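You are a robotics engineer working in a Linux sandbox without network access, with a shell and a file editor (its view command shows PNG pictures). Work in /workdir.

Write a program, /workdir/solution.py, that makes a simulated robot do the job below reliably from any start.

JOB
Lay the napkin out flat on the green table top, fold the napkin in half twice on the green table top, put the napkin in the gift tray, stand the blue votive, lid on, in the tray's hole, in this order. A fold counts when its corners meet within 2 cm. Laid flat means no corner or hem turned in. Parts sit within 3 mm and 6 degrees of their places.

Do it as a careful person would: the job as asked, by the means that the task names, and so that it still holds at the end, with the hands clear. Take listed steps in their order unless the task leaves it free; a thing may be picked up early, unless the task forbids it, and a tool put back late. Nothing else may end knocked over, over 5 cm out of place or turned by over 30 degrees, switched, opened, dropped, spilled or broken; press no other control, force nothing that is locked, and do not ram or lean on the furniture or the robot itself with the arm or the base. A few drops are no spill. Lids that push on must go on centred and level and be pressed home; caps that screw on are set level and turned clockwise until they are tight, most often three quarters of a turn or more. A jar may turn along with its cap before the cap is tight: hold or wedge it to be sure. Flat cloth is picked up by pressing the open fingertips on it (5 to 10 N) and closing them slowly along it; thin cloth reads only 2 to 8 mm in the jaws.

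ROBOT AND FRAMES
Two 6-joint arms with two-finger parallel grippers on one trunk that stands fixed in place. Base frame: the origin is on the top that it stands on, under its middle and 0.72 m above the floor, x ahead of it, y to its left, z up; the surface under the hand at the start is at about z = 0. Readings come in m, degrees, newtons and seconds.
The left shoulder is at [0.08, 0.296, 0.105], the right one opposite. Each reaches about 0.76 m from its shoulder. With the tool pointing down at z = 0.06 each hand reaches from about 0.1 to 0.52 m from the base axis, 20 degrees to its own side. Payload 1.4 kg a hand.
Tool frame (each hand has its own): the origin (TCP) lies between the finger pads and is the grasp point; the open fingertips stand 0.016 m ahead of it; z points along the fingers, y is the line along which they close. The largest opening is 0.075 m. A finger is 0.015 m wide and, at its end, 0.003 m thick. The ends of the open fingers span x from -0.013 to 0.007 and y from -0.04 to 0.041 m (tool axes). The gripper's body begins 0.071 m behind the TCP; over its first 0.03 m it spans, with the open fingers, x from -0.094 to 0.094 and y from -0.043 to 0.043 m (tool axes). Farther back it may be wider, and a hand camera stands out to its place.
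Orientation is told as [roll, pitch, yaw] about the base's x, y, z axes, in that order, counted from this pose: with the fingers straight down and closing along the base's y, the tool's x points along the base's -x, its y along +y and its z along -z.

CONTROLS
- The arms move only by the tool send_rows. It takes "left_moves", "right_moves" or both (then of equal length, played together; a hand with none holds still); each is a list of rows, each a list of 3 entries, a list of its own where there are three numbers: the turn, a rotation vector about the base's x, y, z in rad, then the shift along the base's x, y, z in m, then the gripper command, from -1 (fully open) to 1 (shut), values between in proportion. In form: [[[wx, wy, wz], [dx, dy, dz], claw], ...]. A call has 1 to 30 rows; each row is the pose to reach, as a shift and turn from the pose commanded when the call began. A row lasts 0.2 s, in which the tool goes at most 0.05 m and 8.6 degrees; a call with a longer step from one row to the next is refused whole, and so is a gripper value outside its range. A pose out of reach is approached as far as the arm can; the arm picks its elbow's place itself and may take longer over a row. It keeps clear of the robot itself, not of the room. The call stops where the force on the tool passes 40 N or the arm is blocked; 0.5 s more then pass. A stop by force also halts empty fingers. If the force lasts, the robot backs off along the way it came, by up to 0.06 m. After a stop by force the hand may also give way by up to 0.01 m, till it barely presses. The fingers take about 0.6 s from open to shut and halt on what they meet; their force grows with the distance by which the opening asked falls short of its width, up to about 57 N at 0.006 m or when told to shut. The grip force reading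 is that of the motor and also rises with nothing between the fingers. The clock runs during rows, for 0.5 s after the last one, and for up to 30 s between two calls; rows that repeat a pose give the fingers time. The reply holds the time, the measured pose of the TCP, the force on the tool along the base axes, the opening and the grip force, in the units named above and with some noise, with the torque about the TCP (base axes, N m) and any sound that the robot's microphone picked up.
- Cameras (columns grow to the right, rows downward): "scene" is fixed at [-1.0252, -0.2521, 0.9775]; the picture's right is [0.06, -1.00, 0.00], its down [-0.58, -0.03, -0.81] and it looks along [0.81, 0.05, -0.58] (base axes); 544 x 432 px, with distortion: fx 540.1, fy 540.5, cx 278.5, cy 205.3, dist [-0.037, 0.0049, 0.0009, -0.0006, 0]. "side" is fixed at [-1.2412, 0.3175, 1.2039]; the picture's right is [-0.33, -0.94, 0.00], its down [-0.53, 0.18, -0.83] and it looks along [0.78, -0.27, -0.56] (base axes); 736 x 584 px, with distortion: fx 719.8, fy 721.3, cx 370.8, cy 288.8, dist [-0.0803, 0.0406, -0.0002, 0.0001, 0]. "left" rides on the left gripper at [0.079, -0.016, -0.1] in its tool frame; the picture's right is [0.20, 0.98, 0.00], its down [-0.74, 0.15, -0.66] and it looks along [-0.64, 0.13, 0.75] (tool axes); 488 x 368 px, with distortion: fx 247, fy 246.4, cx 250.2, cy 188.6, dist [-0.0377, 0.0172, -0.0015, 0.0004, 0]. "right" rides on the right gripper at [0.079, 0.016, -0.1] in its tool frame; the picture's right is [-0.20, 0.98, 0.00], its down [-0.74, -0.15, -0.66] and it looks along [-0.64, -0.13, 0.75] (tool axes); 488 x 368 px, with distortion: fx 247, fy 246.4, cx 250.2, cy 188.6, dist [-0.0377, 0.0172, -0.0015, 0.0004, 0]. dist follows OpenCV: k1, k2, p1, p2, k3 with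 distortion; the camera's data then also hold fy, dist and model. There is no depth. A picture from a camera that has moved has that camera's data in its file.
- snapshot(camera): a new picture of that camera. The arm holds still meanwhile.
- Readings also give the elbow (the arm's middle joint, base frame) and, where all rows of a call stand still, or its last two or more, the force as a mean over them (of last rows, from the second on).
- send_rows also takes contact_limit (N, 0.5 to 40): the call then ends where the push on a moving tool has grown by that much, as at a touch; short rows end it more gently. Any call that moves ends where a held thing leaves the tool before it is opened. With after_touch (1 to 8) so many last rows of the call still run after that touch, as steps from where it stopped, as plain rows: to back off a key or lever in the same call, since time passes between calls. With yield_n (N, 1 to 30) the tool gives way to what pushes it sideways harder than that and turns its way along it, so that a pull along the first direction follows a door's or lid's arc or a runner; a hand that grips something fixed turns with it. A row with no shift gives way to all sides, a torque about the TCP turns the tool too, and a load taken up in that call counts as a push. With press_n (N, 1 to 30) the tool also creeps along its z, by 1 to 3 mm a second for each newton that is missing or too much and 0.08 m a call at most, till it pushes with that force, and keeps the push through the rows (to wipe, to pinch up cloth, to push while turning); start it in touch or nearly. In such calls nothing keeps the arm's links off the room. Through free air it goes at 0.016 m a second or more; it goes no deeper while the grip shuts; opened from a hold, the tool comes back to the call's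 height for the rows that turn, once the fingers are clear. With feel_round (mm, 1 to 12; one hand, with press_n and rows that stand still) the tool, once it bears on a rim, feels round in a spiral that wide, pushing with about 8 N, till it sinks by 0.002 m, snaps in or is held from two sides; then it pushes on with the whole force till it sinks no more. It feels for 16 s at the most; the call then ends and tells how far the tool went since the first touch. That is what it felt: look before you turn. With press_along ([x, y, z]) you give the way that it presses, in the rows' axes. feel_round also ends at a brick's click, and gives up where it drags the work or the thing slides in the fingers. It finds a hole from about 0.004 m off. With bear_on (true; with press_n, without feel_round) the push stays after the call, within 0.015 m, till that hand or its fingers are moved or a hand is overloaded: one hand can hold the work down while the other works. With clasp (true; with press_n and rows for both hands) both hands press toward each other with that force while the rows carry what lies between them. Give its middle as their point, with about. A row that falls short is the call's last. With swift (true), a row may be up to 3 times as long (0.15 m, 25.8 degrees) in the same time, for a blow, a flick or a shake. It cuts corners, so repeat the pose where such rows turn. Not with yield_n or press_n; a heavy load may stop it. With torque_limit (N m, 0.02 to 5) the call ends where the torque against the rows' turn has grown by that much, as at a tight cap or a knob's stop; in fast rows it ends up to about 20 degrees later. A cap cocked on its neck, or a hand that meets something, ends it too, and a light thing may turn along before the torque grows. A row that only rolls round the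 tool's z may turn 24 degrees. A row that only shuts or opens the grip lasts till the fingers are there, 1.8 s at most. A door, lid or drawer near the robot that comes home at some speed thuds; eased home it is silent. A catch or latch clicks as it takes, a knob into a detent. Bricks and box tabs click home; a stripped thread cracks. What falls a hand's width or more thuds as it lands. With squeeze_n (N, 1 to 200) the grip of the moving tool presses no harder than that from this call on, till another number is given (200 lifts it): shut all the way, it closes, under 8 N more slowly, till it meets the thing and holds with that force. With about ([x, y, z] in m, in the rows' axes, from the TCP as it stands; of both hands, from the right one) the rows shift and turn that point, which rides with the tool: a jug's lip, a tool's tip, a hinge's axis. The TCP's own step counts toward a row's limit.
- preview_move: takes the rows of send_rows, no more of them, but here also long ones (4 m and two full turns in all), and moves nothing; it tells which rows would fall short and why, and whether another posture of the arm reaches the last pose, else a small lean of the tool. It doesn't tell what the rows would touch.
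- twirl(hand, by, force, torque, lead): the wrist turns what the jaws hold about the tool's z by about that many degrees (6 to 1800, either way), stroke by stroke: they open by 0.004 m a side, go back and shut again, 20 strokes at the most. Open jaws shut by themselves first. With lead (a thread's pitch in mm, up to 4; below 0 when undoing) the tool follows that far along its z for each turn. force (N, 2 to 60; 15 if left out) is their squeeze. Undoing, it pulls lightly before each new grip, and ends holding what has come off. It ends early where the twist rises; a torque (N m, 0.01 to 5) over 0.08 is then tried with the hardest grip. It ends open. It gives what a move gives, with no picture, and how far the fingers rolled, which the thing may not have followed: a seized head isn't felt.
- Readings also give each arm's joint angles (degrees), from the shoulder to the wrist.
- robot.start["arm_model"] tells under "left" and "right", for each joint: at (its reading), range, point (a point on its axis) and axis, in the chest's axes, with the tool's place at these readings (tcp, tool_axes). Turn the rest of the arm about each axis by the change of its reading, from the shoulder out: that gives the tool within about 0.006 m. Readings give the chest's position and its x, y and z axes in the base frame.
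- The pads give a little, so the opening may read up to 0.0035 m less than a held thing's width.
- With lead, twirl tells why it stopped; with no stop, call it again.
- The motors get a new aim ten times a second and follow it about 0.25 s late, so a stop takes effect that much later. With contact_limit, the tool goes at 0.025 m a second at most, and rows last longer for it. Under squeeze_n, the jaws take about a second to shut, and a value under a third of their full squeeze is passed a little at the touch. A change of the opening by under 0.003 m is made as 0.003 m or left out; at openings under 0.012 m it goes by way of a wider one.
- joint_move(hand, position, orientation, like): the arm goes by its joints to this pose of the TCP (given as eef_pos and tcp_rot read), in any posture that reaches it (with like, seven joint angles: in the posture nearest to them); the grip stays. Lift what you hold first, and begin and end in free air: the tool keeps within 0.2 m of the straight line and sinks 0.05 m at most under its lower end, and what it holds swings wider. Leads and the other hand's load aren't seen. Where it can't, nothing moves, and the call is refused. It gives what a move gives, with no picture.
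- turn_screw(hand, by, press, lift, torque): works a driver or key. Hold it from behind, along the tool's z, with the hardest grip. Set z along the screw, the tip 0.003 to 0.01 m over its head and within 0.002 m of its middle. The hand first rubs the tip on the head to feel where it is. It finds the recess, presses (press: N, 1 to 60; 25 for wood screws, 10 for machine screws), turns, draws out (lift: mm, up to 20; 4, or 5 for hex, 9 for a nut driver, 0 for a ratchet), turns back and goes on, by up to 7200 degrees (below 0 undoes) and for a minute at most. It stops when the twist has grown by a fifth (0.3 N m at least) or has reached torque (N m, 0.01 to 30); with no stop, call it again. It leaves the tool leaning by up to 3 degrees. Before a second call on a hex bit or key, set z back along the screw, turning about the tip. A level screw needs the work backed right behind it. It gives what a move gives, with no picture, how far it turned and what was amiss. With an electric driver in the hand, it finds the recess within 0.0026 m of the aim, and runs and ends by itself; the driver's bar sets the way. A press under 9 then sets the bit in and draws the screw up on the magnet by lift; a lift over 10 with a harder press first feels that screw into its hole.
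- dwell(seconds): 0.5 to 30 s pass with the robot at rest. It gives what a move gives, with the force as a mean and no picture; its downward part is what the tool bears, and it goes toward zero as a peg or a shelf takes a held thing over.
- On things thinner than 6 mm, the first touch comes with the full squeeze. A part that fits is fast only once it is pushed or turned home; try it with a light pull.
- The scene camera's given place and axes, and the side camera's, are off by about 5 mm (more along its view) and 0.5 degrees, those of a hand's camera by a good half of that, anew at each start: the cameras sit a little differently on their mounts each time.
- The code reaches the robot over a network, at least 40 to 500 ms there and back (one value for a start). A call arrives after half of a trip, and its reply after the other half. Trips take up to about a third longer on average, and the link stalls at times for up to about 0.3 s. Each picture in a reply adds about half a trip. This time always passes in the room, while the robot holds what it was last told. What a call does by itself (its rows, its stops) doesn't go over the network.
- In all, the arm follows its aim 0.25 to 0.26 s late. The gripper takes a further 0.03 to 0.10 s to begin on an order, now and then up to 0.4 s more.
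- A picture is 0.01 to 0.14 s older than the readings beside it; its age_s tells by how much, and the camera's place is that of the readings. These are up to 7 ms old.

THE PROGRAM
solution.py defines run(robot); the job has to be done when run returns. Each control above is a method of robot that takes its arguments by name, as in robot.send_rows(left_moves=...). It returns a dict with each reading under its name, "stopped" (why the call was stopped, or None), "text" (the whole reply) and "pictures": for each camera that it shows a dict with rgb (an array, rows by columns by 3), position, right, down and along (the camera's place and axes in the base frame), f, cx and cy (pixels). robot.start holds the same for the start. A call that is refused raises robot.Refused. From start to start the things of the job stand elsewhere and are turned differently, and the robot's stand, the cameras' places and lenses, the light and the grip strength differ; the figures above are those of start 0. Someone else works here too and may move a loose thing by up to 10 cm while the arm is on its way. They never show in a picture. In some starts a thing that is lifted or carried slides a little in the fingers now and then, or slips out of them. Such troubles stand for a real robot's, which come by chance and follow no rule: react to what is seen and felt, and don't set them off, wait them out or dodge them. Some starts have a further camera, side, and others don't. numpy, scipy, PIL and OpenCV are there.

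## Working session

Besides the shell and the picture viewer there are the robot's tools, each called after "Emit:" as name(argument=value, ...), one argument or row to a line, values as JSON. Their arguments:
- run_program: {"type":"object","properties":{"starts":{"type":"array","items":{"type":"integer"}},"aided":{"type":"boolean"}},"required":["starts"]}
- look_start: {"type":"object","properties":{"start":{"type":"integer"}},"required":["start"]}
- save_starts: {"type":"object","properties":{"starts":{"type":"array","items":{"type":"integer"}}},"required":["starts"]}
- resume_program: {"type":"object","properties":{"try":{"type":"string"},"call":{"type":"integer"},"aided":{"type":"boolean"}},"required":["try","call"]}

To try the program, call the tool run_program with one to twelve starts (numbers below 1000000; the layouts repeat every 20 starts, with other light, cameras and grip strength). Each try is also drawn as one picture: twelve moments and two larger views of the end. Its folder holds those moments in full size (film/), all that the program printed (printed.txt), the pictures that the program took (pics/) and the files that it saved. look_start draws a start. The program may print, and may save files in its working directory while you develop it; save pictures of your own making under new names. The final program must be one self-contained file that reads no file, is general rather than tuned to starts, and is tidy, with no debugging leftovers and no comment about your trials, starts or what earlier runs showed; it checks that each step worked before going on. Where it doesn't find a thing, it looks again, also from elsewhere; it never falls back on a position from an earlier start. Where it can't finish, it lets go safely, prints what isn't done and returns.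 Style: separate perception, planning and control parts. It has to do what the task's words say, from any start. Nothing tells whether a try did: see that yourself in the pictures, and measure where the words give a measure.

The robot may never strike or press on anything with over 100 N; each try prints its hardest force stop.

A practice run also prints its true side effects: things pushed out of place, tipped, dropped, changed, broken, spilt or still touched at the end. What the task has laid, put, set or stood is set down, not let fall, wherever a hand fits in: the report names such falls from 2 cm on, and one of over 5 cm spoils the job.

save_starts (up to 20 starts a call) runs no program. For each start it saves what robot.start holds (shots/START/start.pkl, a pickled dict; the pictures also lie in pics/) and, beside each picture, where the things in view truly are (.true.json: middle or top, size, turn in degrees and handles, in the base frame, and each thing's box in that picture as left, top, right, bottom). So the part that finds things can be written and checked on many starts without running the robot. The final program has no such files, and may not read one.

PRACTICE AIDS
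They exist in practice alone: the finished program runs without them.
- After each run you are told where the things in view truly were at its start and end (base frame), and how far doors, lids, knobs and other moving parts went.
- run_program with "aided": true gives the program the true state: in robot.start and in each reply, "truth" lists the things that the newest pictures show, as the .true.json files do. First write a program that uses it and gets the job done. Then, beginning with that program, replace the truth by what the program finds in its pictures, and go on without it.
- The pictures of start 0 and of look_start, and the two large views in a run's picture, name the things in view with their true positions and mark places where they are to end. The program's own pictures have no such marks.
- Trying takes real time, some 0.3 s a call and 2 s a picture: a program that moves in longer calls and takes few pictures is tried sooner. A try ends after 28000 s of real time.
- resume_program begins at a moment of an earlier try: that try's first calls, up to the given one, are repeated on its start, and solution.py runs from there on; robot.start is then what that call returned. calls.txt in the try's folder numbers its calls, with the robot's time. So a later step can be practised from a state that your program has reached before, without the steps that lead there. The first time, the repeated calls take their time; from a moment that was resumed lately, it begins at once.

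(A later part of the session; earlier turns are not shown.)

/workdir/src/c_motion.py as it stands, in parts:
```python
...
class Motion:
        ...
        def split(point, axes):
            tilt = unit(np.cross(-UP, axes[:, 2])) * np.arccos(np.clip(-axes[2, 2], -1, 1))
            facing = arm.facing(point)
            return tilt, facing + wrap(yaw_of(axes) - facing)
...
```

```bash
cd /workdir; cat > lib/brief.py <<'E'
import sys,glob,re
for d in sorted(glob.glob(f'/workdir/runs/{sys.argv[1]}_*')):
    print('==',d[-8:]);keep=sys.argv[2:] 
    for l in open(d+'/log.txt'):
        l=l.rstrip()
        if l.startswith('SURVEY'):
            w=l.split();print(w[1],w[2],'area',w[7],'open',w[12],end=' | ')
        elif l.startswith('SPREAD'):w=l.split();print(w[1],'pr',w[3],'w',w[5],'tr',w[7],'c',w[9])
        elif l.startswith(('    true','   hang','   stretch')) or l.endswith('OK'):
            if any(k in l for k in keep):print(l[:170])
        else:print(l[:190])
E
python lib/brief.py 058
```

```text
== start111
s0 t4 area 0.25 open 0.23 | pp pr 0.53 w 0 tr -1 c 2.43
   moved left
   pinch l t10 #6 [184, 17] lean -16 yaw -15 tip [183, 18, 69] 0.0751 FAIL
   pinch r t10 #6 [231, -159] lean 0 yaw -0 tip [232, -160, 71] 0.0751 FAIL
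 spread FAILED t10 #6
s1 t14 area 0.24 open 0.23 | pp pr 0.51 w 0 tr -1 c 3.19
   ! send_rows 28.0  ['left hand out of reach, approached as far as the arm can: row 10 (row 10: the arm would meet the other arm; short by 0.004 m and 6.0 degrees)']
   go: fell short {'l': [192, 0, 120], 'r': [223, -112, 131]}
   through failed 0.0027 0.0019 [192, 0, 120] [223, -112, 131]
 spread FAILED t31 #18
s2 t37 area 0.29 open 0.28 | pp pr 0.53 w 0 tr -1 c 2.00
s3 t72 area 0.39 open 0.38 | pp pr 0.56 w 0 tr -1 c 2.67
   EMPTY right [300, -139, 4] 0.0 [0.3, -1.4, 9.0]
s4 t110 area 0.31 open 0.31 | pp pr 0.56 w 0 tr -1 c 6.22
   EMPTY right [317, -142, 5] 0.0 [-3.4, -1.9, 10.1]
s5 t153 area 0.40 open 0.4 | CC pr 0.90 w 1 tr 1 c 1.00
   travel: ['left', 'right'] fell short
   travel: ['left'] fell short
s6 t191 area 0.80 open 0.78 | CC pr 0.86 w 1 tr 1 c 4.97
   travel: ['left', 'right'] fell short
   no hover
   pinch l t200 #98 [345, 90] lean 31 yaw -109 tip [341, 108, 68] 0.0729 FAIL
   pinch r t200 #98 [99, 113] lean -45 yaw 100 tip [101, 107, 70] 0.0751 FAIL
 spread FAILED t200 #98
   travel: ['left', 'right'] fell short
   travel: ['left'] fell short
s7 t215 area 0.78 open 0.78 | CC pr 0.55 w 1 tr 1 c 0.50
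   travel: ['left', 'right'] fell short
   no hover
   pinch l t221 #110 [84, 91] lean 8 yaw -1 tip [78, 112, 68] 0.0729 FAIL
   pinch r t221 #110 [77, -130] lean -8 yaw 18 tip [78, -137, 69] 0.0751 FAIL
 spread FAILED t221 #110
   travel: ['left', 'right'] fell short
s8 t228 area 0.79 open 0.78 | FLAT False 0.78 t228 #117
== start112
s0 t4 area 0.24 open 0.22 | pp pr 0.54 w 0 tr -1 c 2.51
s1 t42 area 0.51 open 0.49 | pC pr 0.83 w 0 tr 1 c 4.61
   EMPTY right [174, 32, 4] 0.0 [-2.0, -0.1, 8.5]
s2 t90 area 0.78 open 0.75 | CC pr 1.55 w 1 tr -1 c 7.31
   ! send_rows 112.8  ['left hand out of reach, approached as far as the arm can: row 8 (row 8: joint 4 at its end (1 is at the shoulder); short by 0.007 m and 3.0 degrees)']
   go: fell short {'l': [130, 136, 304], 'r': [129, -122, 309]}
   through failed 0.0017 0.0017 [130, 136, 304] [129, -122, 309]
   go: fell short {'l': [140, 136, 12], 'r': [140, -122, 12]}
 spread FAILED t118 #53
   travel: ['left', 'right'] fell short
   travel: ['right'] fell short
s3 t130 area 0.39 open 0.37 | CC pr 0.71 w 1 tr -1 c 2.52
   travel: ['left', 'right'] fell short
   no hover
   pinch l t136 #65 [153, 140] lean 0 yaw 12 tip [148, 146, 62] 0.075 FAIL
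   pinch r t136 #65 [182, -119] lean 0 yaw -9 tip [187, -136, 62] 0.0727 FAIL
 spread FAILED t136 #65
   travel: ['left', 'right'] fell short
s4 t144 area 0.39 open 0.37 | CC pr 0.36 w 0 tr 1 c 0.28
   travel: ['left', 'right'] fell short
   no hover
   pinch l t151 #74 [51, 127] lean 0 yaw 3 tip [48, 133, 61] 0.075 FAIL
   pinch r t151 #74 [125, -120] lean 0 yaw 33 tip [131, -137, 62] 0.0727 FAIL
 spread FAILED t151 #74
   travel: ['left', 'right'] fell short
   travel: ['right'] fell short
s5 t160 area 0.40 open 0.37 | pp pr 0.56 w 0 tr -1 c 1.92
   travel: ['left', 'right'] fell short
   no hover
   pinch l t165 #84 [59, 130] lean 0 yaw 5 tip [55, 137, 63] 0.075 FAIL
   pinch r t165 #84 [171, -115] lean 0 yaw 20 tip [176, -132, 63] 0.0727 FAIL
 spread FAILED t165 #84
   travel: ['left', 'right'] fell short
s6 t174 area 0.40 open 0.37 | pp pr 0.55 w 0 tr -1 c 1.78
s7 t211 area 0.71 open 0.68 | Cp pr 0.62 w 0 tr 1 c 4.18
   EMPTY left [288, 114, 5] 0.0 [1.9, 0.6, 7.4]
   ! send_rows 245.6  ["right hand out of reach, approached as far as the arm can: row 1 (row 1: the arm would meet the robot's body; short by 0.013 m and 0.0 degrees)"]
   ! send_rows 246.9  ["right hand out of reach, approached as far as the arm can: row 1 (row 1: the arm would meet the robot's body; short by 0.038 m and 0.0 degrees)"]
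   travel: ['left', 'right'] fell short
   ! send_rows 248.8  ["right hand out of reach, approached as far as the arm can: row 1 (row 1: the arm would meet the robot's body; short by 0.038 m and 0.0 degrees)"]
   ! send_rows 249.7  ["right hand out of reach, approached as far as the arm can: row 1 (row 1: the arm would meet the robot's body; short by 0.036 m and 0.0 degrees)"]
   travel: ['right'] fell short
   ! send_rows 251.2  ["right hand out of reach, approached as far as the arm can: row 1 (row 1: the arm would meet the robot's body; short by 0.037 m and 0.0 degrees)"]
   ! send_rows 252.0  ["right hand out of reach, approached as far as the arm can: row 1 (row 1: the arm would meet the robot's body; short by 0.037 m and 0.0 degrees)"]
   travel: ['right'] fell short
   ! send_rows 253.5  ["right hand out of reach, approached as far as the arm can: row 1 (row 1: the arm would meet the robot's body; short by 0.036 m and 0.0 degrees)"]
   ! send_rows 254.3  ["right hand out of reach, approached as far as the arm can: row 1 (row 1: the arm would meet the robot's body; short by 0.038 m and 0.0 degrees)"]
   travel: ['right'] fell short
s8 t254 area 0.40 open 0.93 | FLAT False 0.93 t254 #135
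== start114
s0 t7 area 0.23 open 0.22 | pp pr 0.53 w 0 tr -1 c 2.12
   EMPTY right [178, -128, 4] 0.0 [-1.1, -3.7, 6.1]
s1 t49 area 0.37 open 0.35 | pp pr 0.56 w 0 tr -1 c 2.99
s2 t85 area 0.42 open 0.41 | CC pr 1.00 w 1 tr 1 c 2.17
s3 t129 area 0.97 open 0.93 | FLAT True 0.93 t129 #59
FOLD t129 #59
 fold done True t151 #68
s4 t160 area 0.51 open 0.5 | FOLD1 True [24, 9] [[141, -157], [287, -158], [304, 153], [135, 154]] t160 #73
FOLD t160 #73
   layers t182 #80 [270, -1] tip [271, 1, 13] 0.002 59.5 True
 fold done True t200 #87
s5 t206 area 0.27 open 0.27 | FOLD2 True 64 [[105, -135], [269, -134], [267, 37], [92, 10]] t206 #92
   found tray t212 #95 [209, -670, 3] tip [164, -686, 269] 0.075 lid [26, -754, 15] 0 dle [25, -567, 27] 0
s6 t244 area 0.28 open 0.27 | DELIVER t249 #107
 deliver done True t266 #115
TRAY True 56 [[294, -651, 19], [257, -634, 17], [307, -660, 14], [306, -659, 7]] t270 #117
== start116
s0 t7 area 0.24 open 0.23 | pp pr 0.53 w 0 tr -1 c 1.76
s1 t43 area 0.32 open 0.3 | Cp pr 0.47 w 0 tr 1 c 2.69
   travel: ['left', 'right'] fell short
s2 t80 area 0.24 open 0.23 | pp pr 0.51 w 0 tr -1 c 3.13
   travel: ['left', 'right'] fell short
   no hover
   pinch l t89 #41 [146, 43] lean 0 yaw -145 tip [142, 64, 66] 0.0731 FAIL
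   pinch r t89 #41 [258, -42] lean 0 yaw 35 tip [263, -39, 66] 0.075 FAIL
 spread FAILED t89 #41
   travel: ['left', 'right'] fell short
s3 t96 area 0.24 open 0.23 | pp pr 0.51 w 0 tr -1 c 3.94
   travel: ['left', 'right'] fell short
   no hover
   pinch l t103 #48 [121, 10] lean -8 yaw -120 tip [119, 32, 66] 0.0731 FAIL
   pinch r t103 #48 [254, -39] lean 0 yaw 45 tip [255, -36, 66] 0.075 FAIL
 spread FAILED t103 #48
   travel: ['left', 'right'] fell short
s4 t115 area 0.23 open 0.23 | pp pr 0.30 w 0 tr -1 c 2.89
   ! send_rows 121.5  ['left hand out of reach, approached as far as the arm can: row 24 (row 24: the arm would meet the other arm; short by 0.008 m and 9.0 degrees)']
   EMPTY right [245, -25, 3] 0.0 [2.3, 0.8, 8.8]
s5 t167 area 0.30 open 0.3 | pp pr 0.52 w 0 tr -1 c 3.53
s6 t212 area 0.64 open 0.61 | CC pr 1.36 w 1 tr 1 c 0.40
   EMPTY right [185, -164, 3] 0.0 [1.0, -2.2, 10.6]
s7 t258 area 0.98 open 0.94 | CC pr 1.32 w 1 tr 1 c 9.47
   EMPTY left [379, 99, 8] 0.0 [-0.3, 0.5, 7.4]
   EMPTY right [106, 148, 11] 0.0 [-0.8, 1.7, 7.6]
   go: fell short {'l': [379, 99, 26], 'r': [106, 148, 29]}
   ! send_rows 298.6  ['left hand out of reach, approached as far as the arm can: row 8 (row 8: joint 4 at its end (1 is at the shoulder); short by 0.011 m and 2.0 degrees)']
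s8 t303 area 0.88 open 0.81 | FLAT False 0.81 t303 #136
FOLD t303 #136
 fold done True t326 #145
s9 t334 area 0.47 open 0.44 | FOLD1 True [31, 57] [[140, -163], [277, -153], [292, 147], [140, 166]] t334 #150
FOLD t334 #150
   layers t358 #157 [260, -1] tip [262, -3, 10] 0.0022 49.9 True
 fold done True t380 #164
s10 t390 area 0.26 open 0.24 | FOLD2 True 28 [[117, -146], [265, -127], [272, 14], [89, 16]] t390 #169
   found tray t397 #172 [209, -673, 0] tip [188, -699, 281] 0.0746 lid [34, -772, 15] 0 dle [19, -480, 27] 0
s11 t428 area 0.26 open 0.25 | DELIVER t433 #184
 deliver done True t450 #192
TRAY True 26 [[287, -654, 27], [272, -647, 22], [283, -657, 6], [296, -636, 8]] t454 #194
== start117
s0 t4 area 0.26 open 0.25 | pp pr 0.53 w 0 tr -1 c 2.19
s1 t40 area 0.34 open 0.33 | Cp pr 0.80 w 0 tr 1 c 5.40
s2 t82 area 0.94 open 0.9 | CC pr 1.25 w 1 tr 1 c 7.85
   ! send_rows 99.6 stopped in row 23 (left hand): the held thing left the tool; the commanded pose is now the measured one []
   go: stopped in row 23 (left hand): the held thing left the tool; {'l': [190, 99, 298], 'r': [216, -141, 303]}
   through failed 0.0 0.0016 [190, 99, 298] [216, -141, 303]
 spread FAILED t110 #48
s3 t118 area 0.32 open 0.32 | CC pr 0.45 w 0 tr 1 c 0.24
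s4 t148 area 0.42 open 0.41 | Cp pr 0.71 w 0 tr -1 c 2.84
s5 t186 area 0.78 open 0.74 | CC pr 1.03 w 1 tr 1 c 2.46
   EMPTY left [149, 161, 3] 0.0 [2.9, -1.9, 8.8]
s6 t230 area 0.92 open 0.87 | CC pr 0.83 w 0 tr 1 c 1.83
s7 t267 area 0.91 open 0.86 | CC pr 1.17 w 1 tr 1 c 4.23
   ! send_rows 277.0  ['right hand out of reach, approached as far as the arm can: row 3 (row 3: the arm would meet the other arm; short by 0.01 m and 8.0 degrees)']
   travel: ['left', 'right'] fell short
   travel: ['left'] fell short
   travel: ['left'] fell short
s8 t316 area 0.89 open 0.86 | FLAT False 0.86 t316 #144
FOLD t316 #144
   travel: ['left', 'right'] fell short
   no hover
   pinch l t323 #146 [231, 133] lean -14 yaw -89 tip [229, 161, 64] 0.0745 FAIL
   pinch r t323 #146 [237, -130] lean -14 yaw 91 tip [236, -135, 69] 0.0746 FAIL
 fold done False t323 #146
   travel: ['left', 'right'] fell short
   travel: ['left'] fell short
   travel: ['left'] fell short
s9 t337 area 0.91 open 0.86 | FOLD1 False [301, 238] [[79, -158], [389, -144], [377, 156], [105, 146]] t337 #156
== start118
s0 t5 area 0.22 open 0.21 | pp pr 0.52 w 0 tr -1 c 2.05
s1 t50 area 0.41 open 0.4 | CC pr 1.39 w 1 tr 1 c 0.28
   EMPTY left [205, 95, 3] 0.0 [-0.5, 2.6, 8.9]
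   EMPTY right [243, -131, 3] 0.0 [-0.2, -2.9, 8.7]
s2 t90 area 0.98 open 0.96 | CC pr 1.35 w 1 tr 1 c 3.33
   EMPTY left [83, -156, 11] 0.0 [-1.1, 0.9, 7.0]
   travel: ['left'] fell short
   travel: ['left'] fell short
s3 t144 area 0.99 open 0.97 | CC pr 1.23 w 1 tr 1 c 1.23
s4 t182 area 0.98 open 0.96 | CC pr 0.77 w 1 tr 1 c 4.32
   EMPTY left [328, 153, 2] 0.0 [0.4, 0.6, 6.8]
   EMPTY left [318, 138, 2] 0.0 [2.1, 0.7, 6.7]
s5 t238 area 0.96 open 0.93 | CC pr 0.90 w 1 tr 1 c 2.24
s6 t284 area 0.98 open 0.95 | CC pr 0.80 w 1 tr 1 c 2.54
s7 t325 area 0.99 open 0.95 | CC pr 1.03 w 1 tr 1 c 3.87
   EMPTY right [319, -200, 2] 0.0 [0.9, -1.4, 6.8]
s8 t382 area 0.97 open 0.94 | FLAT False 0.94 t382 #157
FOLD t382 #157
 fold done True t410 #166
s9 t419 area 0.52 open 0.5 | FOLD1 True [30, 13] [[131, -155], [288, -163], [295, 154], [131, 156]] t419 #171
FOLD t419 #171
   layers t443 #178 [267, -3] tip [268, -1, 11] 0.0024 53.4 True
 fold done True t461 #185
s10 t468 area 0.28 open 0.28 | FOLD2 True 43 [[115, -128], [279, -138], [280, 35], [116, 31]] t468 #190
   found tray t474 #193 [208, -669, -1] tip [164, -653, 312] 0.0751 lid [24, -724, 15] 0 dle [35, -573, 27] 0
s11 t506 area 0.28 open 0.28 | DELIVER t514 #204
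 deliver done True t532 #212
TRAY True 42 [[273, -651, 6], [254, -664, 14], [287, -668, 15], [264, -633, 11]] t536 #214
```

```bash
cd /workdir; ls; wc -l src/* lib/*; cat solution.py
```

```text
data
lib
pics
runs
shots
solution.py
src
start0
view
     98 src/a_head.py
    248 src/b_kin.py
    194 src/c_motion.py
     82 src/d_camera.py
     46 src/e_viewplan.py
    106 src/f_colour.py
    123 src/g_calib.py
     58 src/h_eyes.py
    228 src/i_cloth.py
    171 src/i_things.py
    104 src/j_grip.py
    180 src/k_flatplan.py
    105 src/k_foldplan.py
     40 src/k_partplan.py
    203 src/m_hands.py
    144 src/n_parts.py
    139 src/p_job.py
      0 lib/__pycache__
     11 lib/brief.py
     28 lib/cam.py
     22 lib/cview.py
     38 lib/dev.py
     22 lib/draw.py
      6 lib/ed.py
     91 lib/exp.py
     32 lib/f2.py
     40 lib/fake.py
      7 lib/hs.py
      9 lib/last.py
     51 lib/posefit.py
  10896 lib/probe0.pkl
  10935 lib/probe1.pkl
     78 lib/rob.py
     14 lib/scn.py
     17 lib/show.py
     44 lib/sv.py
     11 lib/tv.py
    125 lib/x.py
  24746 total
import sys; sys.path.insert(0,'/workdir/lib')
from x import *
import traceback
def run(robot):
    J=setup(robot);m,H=J.motion,J.hands
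    C=lambda:np.array(J.K['kin']['own_corners'])
    try:
        n=J.flatten(J.survey_anew());log('FLAT',J.lies_flat(n),J.K['kin']['lies_open'],J.clock())
        if n.area>.85*SIDE**2:
            ok,n=J.fold(first_fold,n);log('FOLD1',ok,fold_gaps(C()),mm(n.quadrangle()),J.clock())
            if ok:ok,n=J.fold(second_fold,n);log('FOLD2',ok,spread_of(C()),mm(n.quadrangle()),J.clock())
            if ok:
                ok=J.put_in_tray(n);J.eyes.tag='tray';J.eyes.look({Rr:disc_points(J.tray.place,.17)});log('TRAY',ok,spread_of(C()),mm(C()),J.clock())
    except Exception: log(traceback.format_exc())wc: lib/__pycache__: Is a directory
```

```bash
cd /workdir; cat src/a_head.py src/b_kin.py src/c_motion.py
```

```text
import itertools

import cv2
import numpy as np
from scipy import ndimage
from scipy.spatial.distance import cdist
from scipy.spatial.transform import Rotation

HANDS = ("left", "right")
OTHER = {"left": "right", "right": "left"}
SIGN = {"left": 1, "right": -1}
JOINTS = [0, 1, 3, 4, 5, 6]        # the readings list one more joint, which is fixed
TOOL_DOWN = np.diag([-1.0, 1.0, -1.0])
UP = np.array([0.0, 0.0, 1.0])
TIP = np.array([-0.002, 0.0, 0.016])   # middle of the fingertips, tool frame
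FINGER_WIDTH = 0.015
FULL_OPENING = 0.075


class Unfinished(Exception):
    """A step of the job could not be done."""


def turn(vector):
    return Rotation.from_rotvec(vector).as_matrix()


def turn_vector(matrix):
    return Rotation.from_matrix(matrix).as_rotvec()


def unit(v):
    v = np.asarray(v, float)
    return v / (np.linalg.norm(v) + 1e-12)


def heading(angle):
    return np.array([np.cos(angle), np.sin(angle)])


def bearing(v):
    return float(np.arctan2(v[1], v[0]))


def left_of(v):
    return np.array([-v[1], v[0]])


def crossing(a, along_a, b, along_b):
    return a + along_a * np.linalg.solve(np.c_[along_a, along_b], b - a)[0]


def wrap(angle, period=2 * np.pi):
    return (angle + period / 2) % period - period / 2


def at_height(xy, z):
    return np.array([xy[0], xy[1], z], float)


def tool_axes(yaw, lean=(0.0, 0.0)):
    """Fingers down, turned by yaw, then leant so that they point toward `lean` (its length in rad)."""
    return turn([lean[1], -lean[0], 0.0]) @ turn(UP * yaw) @ TOOL_DOWN


def yaw_of(axes):
    """The yaw of the tool once its lean is taken out."""
    tilt = unit(np.cross(-UP, axes[:, 2])) * np.arccos(np.clip(-axes[2, 2], -1, 1))
    return bearing(-(turn(-tilt) @ axes)[:, 0])


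def claw_for(opening):
    return float(np.clip(1.0 - 2.0 * opening / FULL_OPENING, -1.0, 1.0))


def tip_over(xy, z, axes):
    """Where the middle of the fingertips is when their lowest part is above `xy` at height z."""
    return at_height(xy, z) + axes[:, 0] * np.clip(axes[2, 0] / 0.2, -1, 1) * FINGER_WIDTH / 2


class Pose:
    """Where a thing's underside is and how the thing is turned; `fit` is the share of its outline that was seen there."""

    def __init__(self, place, axes=np.eye(3), fit=0.0):
        self.place, self.axes, self.fit = np.array(place, float), axes, fit

    def at(self, points):
        return self.place + np.asarray(points) @ self.axes.T

    def within(self, frame):
        return Pose(frame.axes.T @ (self.place - frame.place), frame.axes.T @ self.axes, self.fit)

    def carried_by(self, frame):
        return Pose(frame.at(self.place), frame.axes @ self.axes, self.fit)

    @property
    def tilt(self):
        return float(np.arccos(np.clip(self.axes[2, 2], -1, 1)))
class Chain:
    """Kinematics of one arm, and the balls that stand for its links. Joint angles may be stacks."""

    # centre (tool frame) and radius: fingers, their rails, the gripper's body and the camera
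    HAND_BALLS = np.array([
        [0.002, 0.024, -0.022, 0.022], [0.002, -0.024, -0.022, 0.022],
        [-0.022, 0.042, -0.055, 0.027], [-0.022, -0.042, -0.055, 0.027],
        [-0.078, 0.041, -0.064, 0.019], [-0.078, -0.041, -0.064, 0.019],
        [-0.054, 0.000, -0.093, 0.039], [0.080, 0.0, -0.106, 0.027], [0.030, 0.0, -0.115, 0.017]])

    def __init__(self, model, chest):
        self.rest = np.radians(np.array(model["at"])[JOINTS])
        limits = np.radians(np.array(model["range"])[JOINTS])
        self.low, self.high = limits[:, 0], limits[:, 1]
        self.points = np.array(model["point"])[JOINTS] + chest
        axes = np.array(model["axis"])[JOINTS]
        self.axes = axes / np.linalg.norm(axes, axis=1, keepdims=True)
        self.skew = np.array([np.cross(np.eye(3), a) for a in self.axes])
        self.skew2 = self.skew @ self.skew
        self.tcp = np.array(model["tcp"]) + chest
        u, _, vt = np.linalg.svd(np.array(model["tool_axes"]).T)
        self.tool = u @ vt
        self.foot = self.points[0][:2]
        self.sense = np.sign(self.axes[0, 2])        # the two arms count their turns in opposite ways
        shoulder, elbow, wrist, motor, roll = self.points[1:]
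        outward = unit(self.axes[4] * (self.axes[4] @ (motor - roll)))
        balls = [(shoulder + (elbow - shoulder) * s, 0.042, 1) for s in (0.25, 0.45, 0.7)]
        balls += [(elbow, 0.055, 1)] + [(elbow + (wrist - elbow) * s, 0.045, 2) for s in (0.35, 0.7)]
        balls += [(wrist, 0.05, 2), (motor + 0.025 * outward, 0.041, 3), (roll, 0.038, 4)]
        balls += [(self.tcp + self.tool @ b[:3], b[3], 5) for b in self.HAND_BALLS]
        self.ball_centre, self.ball_radius, self.ball_link = (np.array(column) for column in zip(*balls))
        self.ball_finger = np.isin(np.arange(len(balls)), len(balls) - len(self.HAND_BALLS) + np.arange(2))

    def frames(self, q):
        """The turn and shift of each link from where it is at the model's readings."""
        change = (q - self.rest)[..., None, None]
        spins = np.eye(3) + np.sin(change) * self.skew + (1 - np.cos(change)) * self.skew2
        slides = self.points[:, :, None] - spins @ self.points[:, :, None]
        turns, shifts = spins.copy(), slides.copy()
        for i in range(1, 6):
            shifts[..., i, :, :] = shifts[..., i - 1, :, :] + turns[..., i - 1, :, :] @ slides[..., i, :, :]
            turns[..., i, :, :] = turns[..., i - 1, :, :] @ spins[..., i, :, :]
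        return turns, shifts[..., 0]

    def pose(self, q):
        turns, shifts = self.frames(q)
        return turns[..., 5, :, :] @ self.tcp + shifts[..., 5, :], turns[..., 5, :, :] @ self.tool

    def state(self, q, base=0.0):
        """TCP, tool axes, a point and the direction of each joint's axis, and the balls' centres."""
        turns, shifts = self.frames(q)
        shifts = shifts + base
        points = (turns @ self.points[:, :, None])[..., 0] + shifts
        axes = (turns @ self.axes[:, :, None])[..., 0]
        balls = (turns[..., self.ball_link, :, :] @ self.ball_centre[:, :, None])[..., 0] + shifts[..., self.ball_link, :]
        hand = turns[..., 5, :, :]
        return hand @ self.tcp + shifts[..., 5, :], hand @ self.tool, points, axes, balls


class Room:
    """What the links must keep off: the table, the wall with its sill, the mast and the arms' feet."""

    SILL_DEPTH, WALL_GAP = 0.058, 0.012
    MAST_FOOT_RADIUS = 0.05

    def __init__(self, table_back, feet):
        self.table_back = table_back
        posts = [([0.014, 0.0, 0.03], [-0.19, 0.0, 0.56], 0.03), (np.zeros(3), UP * 0.008, self.MAST_FOOT_RADIUS)]
        posts += [(at_height(f, 0.0), at_height(f, 0.1), 0.06) for f in feet]
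        self.roots, self.tops, self.radii = (np.array(column, float) for column in zip(*posts))
        self.margins = np.r_[0.003, 0.008, [0.016] * len(posts)]

    def gaps(self, centres, read_centres):
        """Room left between each centre and each obstacle, and the direction that leads away from it.
        The robot keeps off its own parts by where its motors read the centres to be."""
        span, offset = self.tops - self.roots, read_centres[..., None, :] - self.roots
        offset = offset - span * np.clip(np.sum(offset * span, -1) / np.sum(span * span, -1), 0, 1)[..., None]
        length = np.linalg.norm(offset, axis=-1)
        rise = np.clip((centres[..., 2] - 0.075) / 0.07, 0, 1)        # under the sill there is room up to the wall
        depth = self.WALL_GAP + (self.SILL_DEPTH - self.WALL_GAP) * rise * rise * (3 - 2 * rise)
        slope = (self.SILL_DEPTH - self.WALL_GAP) * 6 * rise * (1 - rise) / 0.07
        planes = np.stack([centres[..., 2], self.table_back - depth - centres[..., 0]], -1)
        normals = np.stack([np.broadcast_to(UP, centres.shape), [-1.0, 0.0, 0.0] - slope[..., None] * UP], -2)
        return (np.concatenate([planes, length - self.radii], -1) - self.margins,
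                np.concatenate([normals, offset / length[..., None]], -2))


class Arm:
    """One arm in true joint angles: the motors' readings plus the calibrated offsets."""

    LIMIT_MARGIN = np.radians([2.0, 2.0, 2.0, 4.5, 2.0, 2.0])
    OWN_MARGIN, NEIGHBOUR_MARGIN = 0.016, 0.012

    def __init__(self, model, chest):
        self.chain = Chain(model, chest)
        self.offset, self.base = np.zeros(6), np.zeros(3)
        self.room = None

    def limits(self):
        """The joints' ranges, less the postures that are stretched out or folded back."""
        low = np.maximum(self.chain.low + self.LIMIT_MARGIN, np.radians([-180, -42, 32, -180, 15, -180]))
        high = np.minimum(self.chain.high - self.LIMIT_MARGIN, np.radians([180, 180, 165, 180, 165, 180]))
        return low + self.offset, high + self.offset

    def read_pose(self, q):
        return self.chain.pose(q - self.offset)

    def tip(self, q):
        position, axes = self.chain.pose(q)
        return position + self.base + axes @ TIP, axes

    def balls(self, q):
        """The balls' centres as the motors read them."""
        return self.chain.state(q - self.offset)[4]

    def facing(self, xy):
        """The yaw at which the hand faces away from its own foot."""
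        return bearing(np.asarray(xy[:2]) - self.chain.foot)

    def easy_axes(self, point, yaw):
        """Tool axes at that yaw, leant away from the foot as far as the wrist needs at that place."""
        outward, outreach = heading(self.facing(point)), np.linalg.norm(point[:2] - self.chain.foot)
        lean = outward * np.clip(2.6 * (point[2] - 0.14) + 2.4 * max(outreach - 0.36, 0.0), 0.0, 1.3)
        lean[0] = max(lean[0], min(5.0 * (point[0] - self.room.table_back + 0.21), 1.0))
        return tool_axes(yaw, lean)

    def guess(self, point):
        return np.r_[self.chain.sense * self.facing(point), np.radians([15.0, 95.0, 70.0, 90.0, 0.0])]

    def _gaps(self, q, true_balls, neighbour):
        """For the balls from the forearm on: room left to each obstacle, and the way out."""
        chain, balls = self.chain, self.balls(q)
        moving, upper = chain.ball_link >= 2, chain.ball_link == 1
        centres, radii = balls[..., moving, :], chain.ball_radius[moving, None]
        gaps, away = self.room.gaps(true_balls[..., moving, :], centres)
        gaps[..., chain.ball_finger[moving], 0] = 1.0        # the fingers may touch the table
        own_reach = np.where(chain.ball_link[moving, None] == 5, chain.ball_radius[upper] + self.OWN_MARGIN, -1.0)
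        obstacles = [(balls[..., None, upper, :], own_reach)]
        if neighbour is not None:
            obstacles.append((neighbour[..., None, :, :], chain.ball_radius + self.NEIGHBOUR_MARGIN))
        for others, reach in obstacles:
            apart = centres[..., None, :] - others
            length = np.linalg.norm(apart, axis=-1)
            gaps = np.concatenate([gaps, length - reach], -1)
            away = np.concatenate([away, apart / length[..., None]], -2)
        return gaps - radii, away

    def clearance(self, q, neighbour):
        """The least room that each posture leaves; `neighbour` holds the other arm's balls."""
        _, _, points, _, balls = self.chain.state(q, self.base)
        facing = self.chain.sense * q[..., 0]
        outreach = (points[..., 5, :2] - self.chain.foot) * np.stack([np.cos(facing), np.sin(facing)], -1)
        return np.minimum(self._gaps(q, balls, neighbour)[0].min((-1, -2)), outreach.sum(-1) - 0.06)

    def room_beside(self, q, neighbour):
        """The room between this arm's links and the other arm's balls."""
        apart = np.linalg.norm(self.balls(q)[..., None, :] - neighbour[..., None, :, :], axis=-1)
        return (apart - self.chain.ball_radius[:, None] - self.chain.ball_radius).min((-1, -2))

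    def reach(self, point, axes):
        """Joint angles for a stack of tool axes with the fingertips at `point` (one, or a stack), and which of them do it."""
        low, high = self.limits()
        q = np.tile(self.guess(np.reshape(point, (-1, 3)).mean(0)), (len(axes), 1))
        q[:, 5] = wrap(q[0, 0] - self.chain.sense * np.arctan2(-axes[:, 0, 1], axes[:, 1, 1]))
        for _ in range(14):
            q = np.clip(q, low, high)
            position, tool, points, spins, _ = self.chain.state(q, self.base)
            tip = position + tool @ TIP
            error = np.c_[point - tip, 0.2 * turn_vector(axes @ np.swapaxes(tool, 1, 2))]
            slopes = np.concatenate([np.cross(spins, tip[:, None] - points), 0.2 * spins], -1)
            step = np.linalg.solve(slopes @ np.swapaxes(slopes, 1, 2) + 1e-5 * np.eye(6), slopes @ error[..., None])[..., 0]
            q = q + step * np.minimum(1.0, 0.5 / (np.abs(step).max(1, keepdims=True) + 1e-12))
        return np.clip(q, low, high), np.linalg.norm(error, axis=1) < 0.001

    def follow(self, point, wanted, q, neighbour, stiff=1.0):
        """Joint angles near q that put the fingertips at `point`, with the tool as near to `wanted` as
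        limits and obstacles allow. Returns them with the miss in metres."""
        chain, (low, high) = self.chain, self.limits()
        moving, weight = np.nonzero(chain.ball_link >= 2)[0], 0.006 * stiff

        def linearise(q):
            position, axes, points, spins, balls = chain.state(q, self.base)
            tip = position + axes @ TIP
            gaps, away = self._gaps(q, balls, neighbour)
            near = np.nonzero(gaps < 0.03)
            ball = moving[near[0]]
            pushes = np.sum(np.cross(spins, balls[ball, None] - points) * away[near][:, None], -1)
            pushes *= np.arange(6) <= chain.ball_link[ball, None]
            error = np.r_[point - tip, weight * turn_vector(wanted @ axes.T)]
            slopes = np.vstack([np.cross(spins, tip - points).T, weight * spins.T])
            gaps = np.r_[0.5 * gaps[near], 3 * (q - low), 3 * (high - q)]
            pushes = np.vstack([0.5 * pushes, 3 * np.eye(6), -3 * np.eye(6)])
            return error @ error + np.sum(np.minimum(gaps, 0) ** 2), error, slopes, gaps, pushes

        damping, state = 2e-6, linearise(q)
        for _ in range(40):
            cost, error, slopes, gaps, pushes = state
            active = gaps < 0
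            for _ in range(6):
                J = np.vstack([slopes, pushes[active]])
                step = np.linalg.solve(J.T @ J + damping * np.eye(6), J.T @ np.r_[error, -gaps[active]])
                before, active = active, gaps + pushes @ step < 0
                if np.array_equal(before, active):
                    break
            size = np.abs(step).max()
            step *= min(1.0, 0.15 / (size + 1e-12))
            trial = linearise(q + step)
            if trial[0] < cost:
                q, state, damping = q + step, trial, max(damping / 3, 2e-6)
            else:
                damping *= 8
            if size < 5e-4:
                break
        return q, float(np.linalg.norm(state[1][:3]) - 2 * min(state[3].min(), 0.0))

    def route(self, start, goal, neighbour, floor, berth):
        """Postures through which straight moves of the joints lead to `goal`, clear of everything, with the
        fingers above `floor` and the other arm `berth` away; None if none are found."""
        def room(q):
            tip, axes = self.tip(q)
            return np.stack([self.clearance(q, None), self.room_beside(q, neighbour) - berth,
                             tip[..., 2] - 0.04 * np.abs(axes[..., 2, 1]) - floor], -1)

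        def clear(a, b, samples):
            share = np.linspace(0, 1, samples + 2)[1:-1, None, None]
            allowed = np.minimum(room(a), 0) * (1 - share) + np.minimum(room(b), 0) * share - 0.003
            return np.all(room(a + (b - a) * share) > allowed, axis=(0, 2))

        def length(a, b):
            return np.linalg.norm((b - a) * [1.3, 1.0, 1.0, 0.8, 0.8, 0.6], axis=-1)

        if clear(start[None], goal[None], 30)[0]:
            return [goal]
        random = np.random.default_rng(0)
        for spread in (0.25, 0.45, 0.8):
            vias = start + (goal - start) * random.uniform(0, 1, (400, 1)) + random.normal(0, spread, (400, 6))
            vias = np.clip(vias, *self.limits())
            vias = vias[room(vias).min(1) > 0.005]
            vias = vias[np.argsort(length(start, vias) + length(vias, goal))][:150]
            if not len(vias):
                continue
            first, last = vias[clear(start[None], vias, 12)], vias[clear(vias, goal[None], 12)]
            pairs = sorted(((a, b) for a in first[:15] for b in last[:15]),
                           key=lambda p: length(start, p[0]) + length(*p) + length(p[1], goal))
            for a, b in pairs[:60]:
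                if clear(np.array([start, a, b]), np.array([a, b, goal]), 30).all():
                    return [a, b, goal]
        return None
class Move:
    """A goal for one hand: fingertip place, tool axes and opening; what is left out stays."""

    def __init__(self, point=None, axes=None, opening=None):
        self.point = None if point is None else np.asarray(point, float)
        self.axes, self.opening = axes, opening

    @classmethod
    def easy(cls, arm, point, yaw):
        """A move to the point with a yaw as near to that one as the wrist allows."""
        point = np.array(point, float)
        facing = arm.facing(point)
        return cls(point, arm.easy_axes(point, facing + np.clip(wrap(yaw - facing), -1.9, 1.9)))


class Motion:
    """Turns goals into rows, sends them and keeps track of what is commanded."""

    ROW_SHIFT, ROW_TURN, CALL_ROWS = 0.046, np.radians(8.2), 30
    SWIFT = 0.25        # above this speed, rows are three times as long

    def __init__(self, robot, model):
        self.robot = robot
        self.reply = robot.start
        chest = np.array(robot.start["chest position"])
        self.arms = {h: Arm(model[h], chest) for h in HANDS}
        self.commanded = {h: self.read_joints(h) for h in HANDS}
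        self.opening = {h: FULL_OPENING for h in HANDS}

    def reading(self, hand, name):
        return np.array(self.reply[f"{hand}_{name}"], float)

    def read_joints(self, hand):
        """The joint readings, refined by the TCP's reading, which has the finer steps."""
        chain = self.arms[hand].chain
        q = np.radians(self.reading(hand, "joint angles")[JOINTS])
        position, _, points, spins, _ = chain.state(q)
        J = np.cross(spins, position - points).T
        return q + J.T @ np.linalg.solve(J @ J.T + 0.005 * np.eye(3), self.reading(hand, "eef_pos") - position)

    def joints(self, hand):
        return self.read_joints(hand) + self.arms[hand].offset

    def aimed_joints(self, hand):
        return self.commanded[hand] + self.arms[hand].offset

    def tip(self, hand):
        return self.arms[hand].tip(self.joints(hand))

    def aim(self, hand):
        return self.arms[hand].tip(self.aimed_joints(hand))

    def balls(self, hand):
        return self.arms[hand].balls(self.aimed_joints(hand))

    def plan(self, goals, speed=0.18, least_rows=1, start=None):
        """Rows (true joint angles, opening) for each hand along straight legs through its goals,
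        and the worst miss on the way. The speed may be given for each leg."""
        goals = {h: g if isinstance(g, list) else [g] for h, g in goals.items()}
        latest = {h: self.aimed_joints(h) for h in HANDS} | (start or {})
        paths = {h: [(latest[h], self.opening[h])] for h in goals}
        wanted = {h: self.arms[h].tip(latest[h]) for h in goals}
        worst = 0.0
        for leg, pace in enumerate(np.broadcast_to(speed, max(len(g) for g in goals.values()))):
            legs, count, stride = {}, least_rows, 3 if pace > self.SWIFT else 1
            for hand, moves in goals.items():
                move = moves[leg] if leg < len(moves) else Move()
                point, axes = wanted[hand]
                end = (point if move.point is None else move.point, axes if move.axes is None else move.axes)
                axes_at, angle = self._swing(self.arms[hand], point, axes, *end)
                opening = paths[hand][-1][1]
                legs[hand] = (point, end[0], axes_at, opening, opening if move.opening is None else move.opening)
                count = max(count, np.linalg.norm(end[0] - point) / (0.2 * pace), 1.05 * angle / (stride * self.ROW_TURN))
                wanted[hand] = end
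            count = int(np.ceil(count - 1e-6))
            for share in np.arange(1, count + 1) / count:
                row = {}
                for hand, (a, b, axes_at, open_a, open_b) in legs.items():
                    neighbour = self.arms[OTHER[hand]].balls(latest[OTHER[hand]])
                    latest[hand], miss = self.arms[hand].follow(a + (b - a) * share, axes_at(share), latest[hand], neighbour)
                    row[hand] = (latest[hand], open_a + (open_b - open_a) * share)
                    worst = max(worst, miss)
                self._append(paths, row, stride)
        return {h: p[1:] for h, p in paths.items()}, worst

    @staticmethod
    def _swing(arm, start, start_axes, end, end_axes):
        """The tool's axes along a leg, turning the way that the wrist's roll allows, and the angle."""
        def split(point, axes):
            tilt = unit(np.cross(-UP, axes[:, 2])) * np.arccos(np.clip(-axes[2, 2], -1, 1))
            facing = arm.facing(point)
            return tilt, facing + wrap(yaw_of(axes) - facing)
        (tilt_a, yaw_a), (tilt_b, yaw_b) = split(start, start_axes), split(end, end_axes)

        def axes_at(share):
            return turn(tilt_a + (tilt_b - tilt_a) * share) @ tool_axes(yaw_a + (yaw_b - yaw_a) * share)
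        return axes_at, float(np.hypot(np.linalg.norm(tilt_b - tilt_a), yaw_b - yaw_a))

    def _append(self, paths, row, stride=1):
        """Adds a row, in as many parts as the limits on one step ask for."""
        for parts in range(1, 200):
            shares = np.linspace(0, 1, parts + 1)
            steps = {h: np.array([paths[h][-1][0] + (q - paths[h][-1][0]) * s for s in shares]) for h, (q, _) in row.items()}
            poses = [self.arms[h].read_pose(steps[h]) for h in row]
            if all(np.linalg.norm(np.diff(p, axis=0), axis=1).max() <= stride * self.ROW_SHIFT
                   and np.linalg.norm(turn_vector(r[1:] @ np.swapaxes(r[:-1], 1, 2)), axis=1).max() <= stride * self.ROW_TURN
                   for p, r in poses):
                break
        for hand, (_, opening) in row.items():
            before = paths[hand][-1][1]
            paths[hand] += list(zip(steps[hand][1:], before + (opening - before) * shares[1:]))

    def play(self, paths, rest=0, slack=0.018, **options):
        """Sends the rows; returns why they were stopped, or None. The tools may end `slack` off their aims."""
        paths = {h: p + [p[-1]] * rest for h, p in paths.items()}
        for first in range(0, len(next(iter(paths.values()))), self.CALL_ROWS):
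            rows, part = {}, {h: p[first:first + self.CALL_ROWS] for h, p in paths.items()}
            for hand, path in part.items():
                arm = self.arms[hand]
                p0, r0 = arm.chain.pose(self.commanded[hand])
                poses = [(*arm.read_pose(q), opening) for q, opening in path]
                rows[f"{hand}_moves"] = [[turn_vector(r @ r0.T).tolist(), (p - p0).tolist(), claw_for(opening)]
                                         for p, r, opening in poses]
            self.reply = self.robot.send_rows(**rows, **options)
            stopped = self.reply["stopped"]
            for hand, path in part.items():
                self.commanded[hand] = path[-1][0] - self.arms[hand].offset
                self.opening[hand] = path[-1][1]
                if "press_n" not in options and not stopped and self._astray(hand) > slack:
                    stopped = "fell short"
            if self.reply["stopped"] or "press_n" in options or "out of reach" in self.reply["text"]:
                self.commanded.update({h: self.read_joints(h) for h in part})
            if stopped:
                return stopped
        return None

    def _astray(self, hand):
        (point, axes), (aim, aim_axes) = self.tip(hand), self.aim(hand)
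        return max(np.linalg.norm(point - aim), 0.18 * np.linalg.norm(turn_vector(axes @ aim_axes.T)))

    def go(self, goals, speed=0.18, least_rows=1, **options):
        """Moves the fingertips along straight legs."""
        paths, miss = self.plan(goals, speed, least_rows)
        if np.max(speed) > self.SWIFT:
            options["swift"] = True
        return "out of reach" if miss > options.get("slack", 0.015) else self.play(paths, **options)

    def travel(self, postures, opening=None, floor=0.085):
        """Moves hands through free air to postures, by a new way if they are held up. Returns why they did not get there."""
        for berths in ((0.035, 0.012), (0.05, 0.035, 0.012)):
            stopped = self._travel(postures, opening, floor, berths)
            if stopped != "fell short":
                break
        return stopped

    def _travel(self, postures, opening, floor, berths):
        """The hands rise first if they are low, and move at the same time where that is safe."""
        low = {h: Move(at_height(self.aim(h)[0], floor + 0.01)) for h in postures if self.aim(h)[0][2] < floor}
        rises = self.plan(low, speed=0.22)[0] if low else {}
        latest = {h: rises[h][-1][0] if h in rises else self.aimed_joints(h) for h in HANDS}
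        for berth, order in itertools.product(berths, itertools.permutations(postures)):
            paths = self._in_turn(order, dict(latest), postures, opening, floor, berth)
            if paths:
                break
        else:
            return "no way"
        if len(paths) == 2:
            (first, lead), (second, follow) = paths.items()
            for delay in range(0, len(lead) + 2, 2):
                paths = self._padded({first: lead, second: follow[:1] * delay + follow})
                q, others = (np.array([row[0] for row in paths[h]]) for h in (first, second))
                room = self.arms[first].room_beside(q, self.arms[second].balls(others))
                if room.min() > min(room[0], room[-1], berth) - 0.003:
                    break
        count = len(next(iter(rises.values()), []))
        return self.play({h: rises.get(h, path[:1] * count) + path[1:] for h, path in paths.items()}, rest=1)

    def _in_turn(self, order, latest, postures, opening, floor, berth):
        """The rows by which the hands reach their postures one after the other; None if there is no way."""
        paths = {h: [(latest[h], self.opening[h])] for h in order}
        for hand in order:
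            neighbour = self.arms[OTHER[hand]].balls(latest[OTHER[hand]])
            route = self.arms[hand].route(latest[hand], postures[hand], neighbour, floor, berth)
            if route is None:
                return None
            for via in route:
                self._append(paths, {hand: (via, self.opening[hand] if opening is None else opening)})
            latest[hand] = postures[hand]
        return paths

    @staticmethod
    def _padded(paths):
        count = max(len(path) for path in paths.values())
        return {h: path + path[-1:] * (count - len(path)) for h, path in paths.items()}
```

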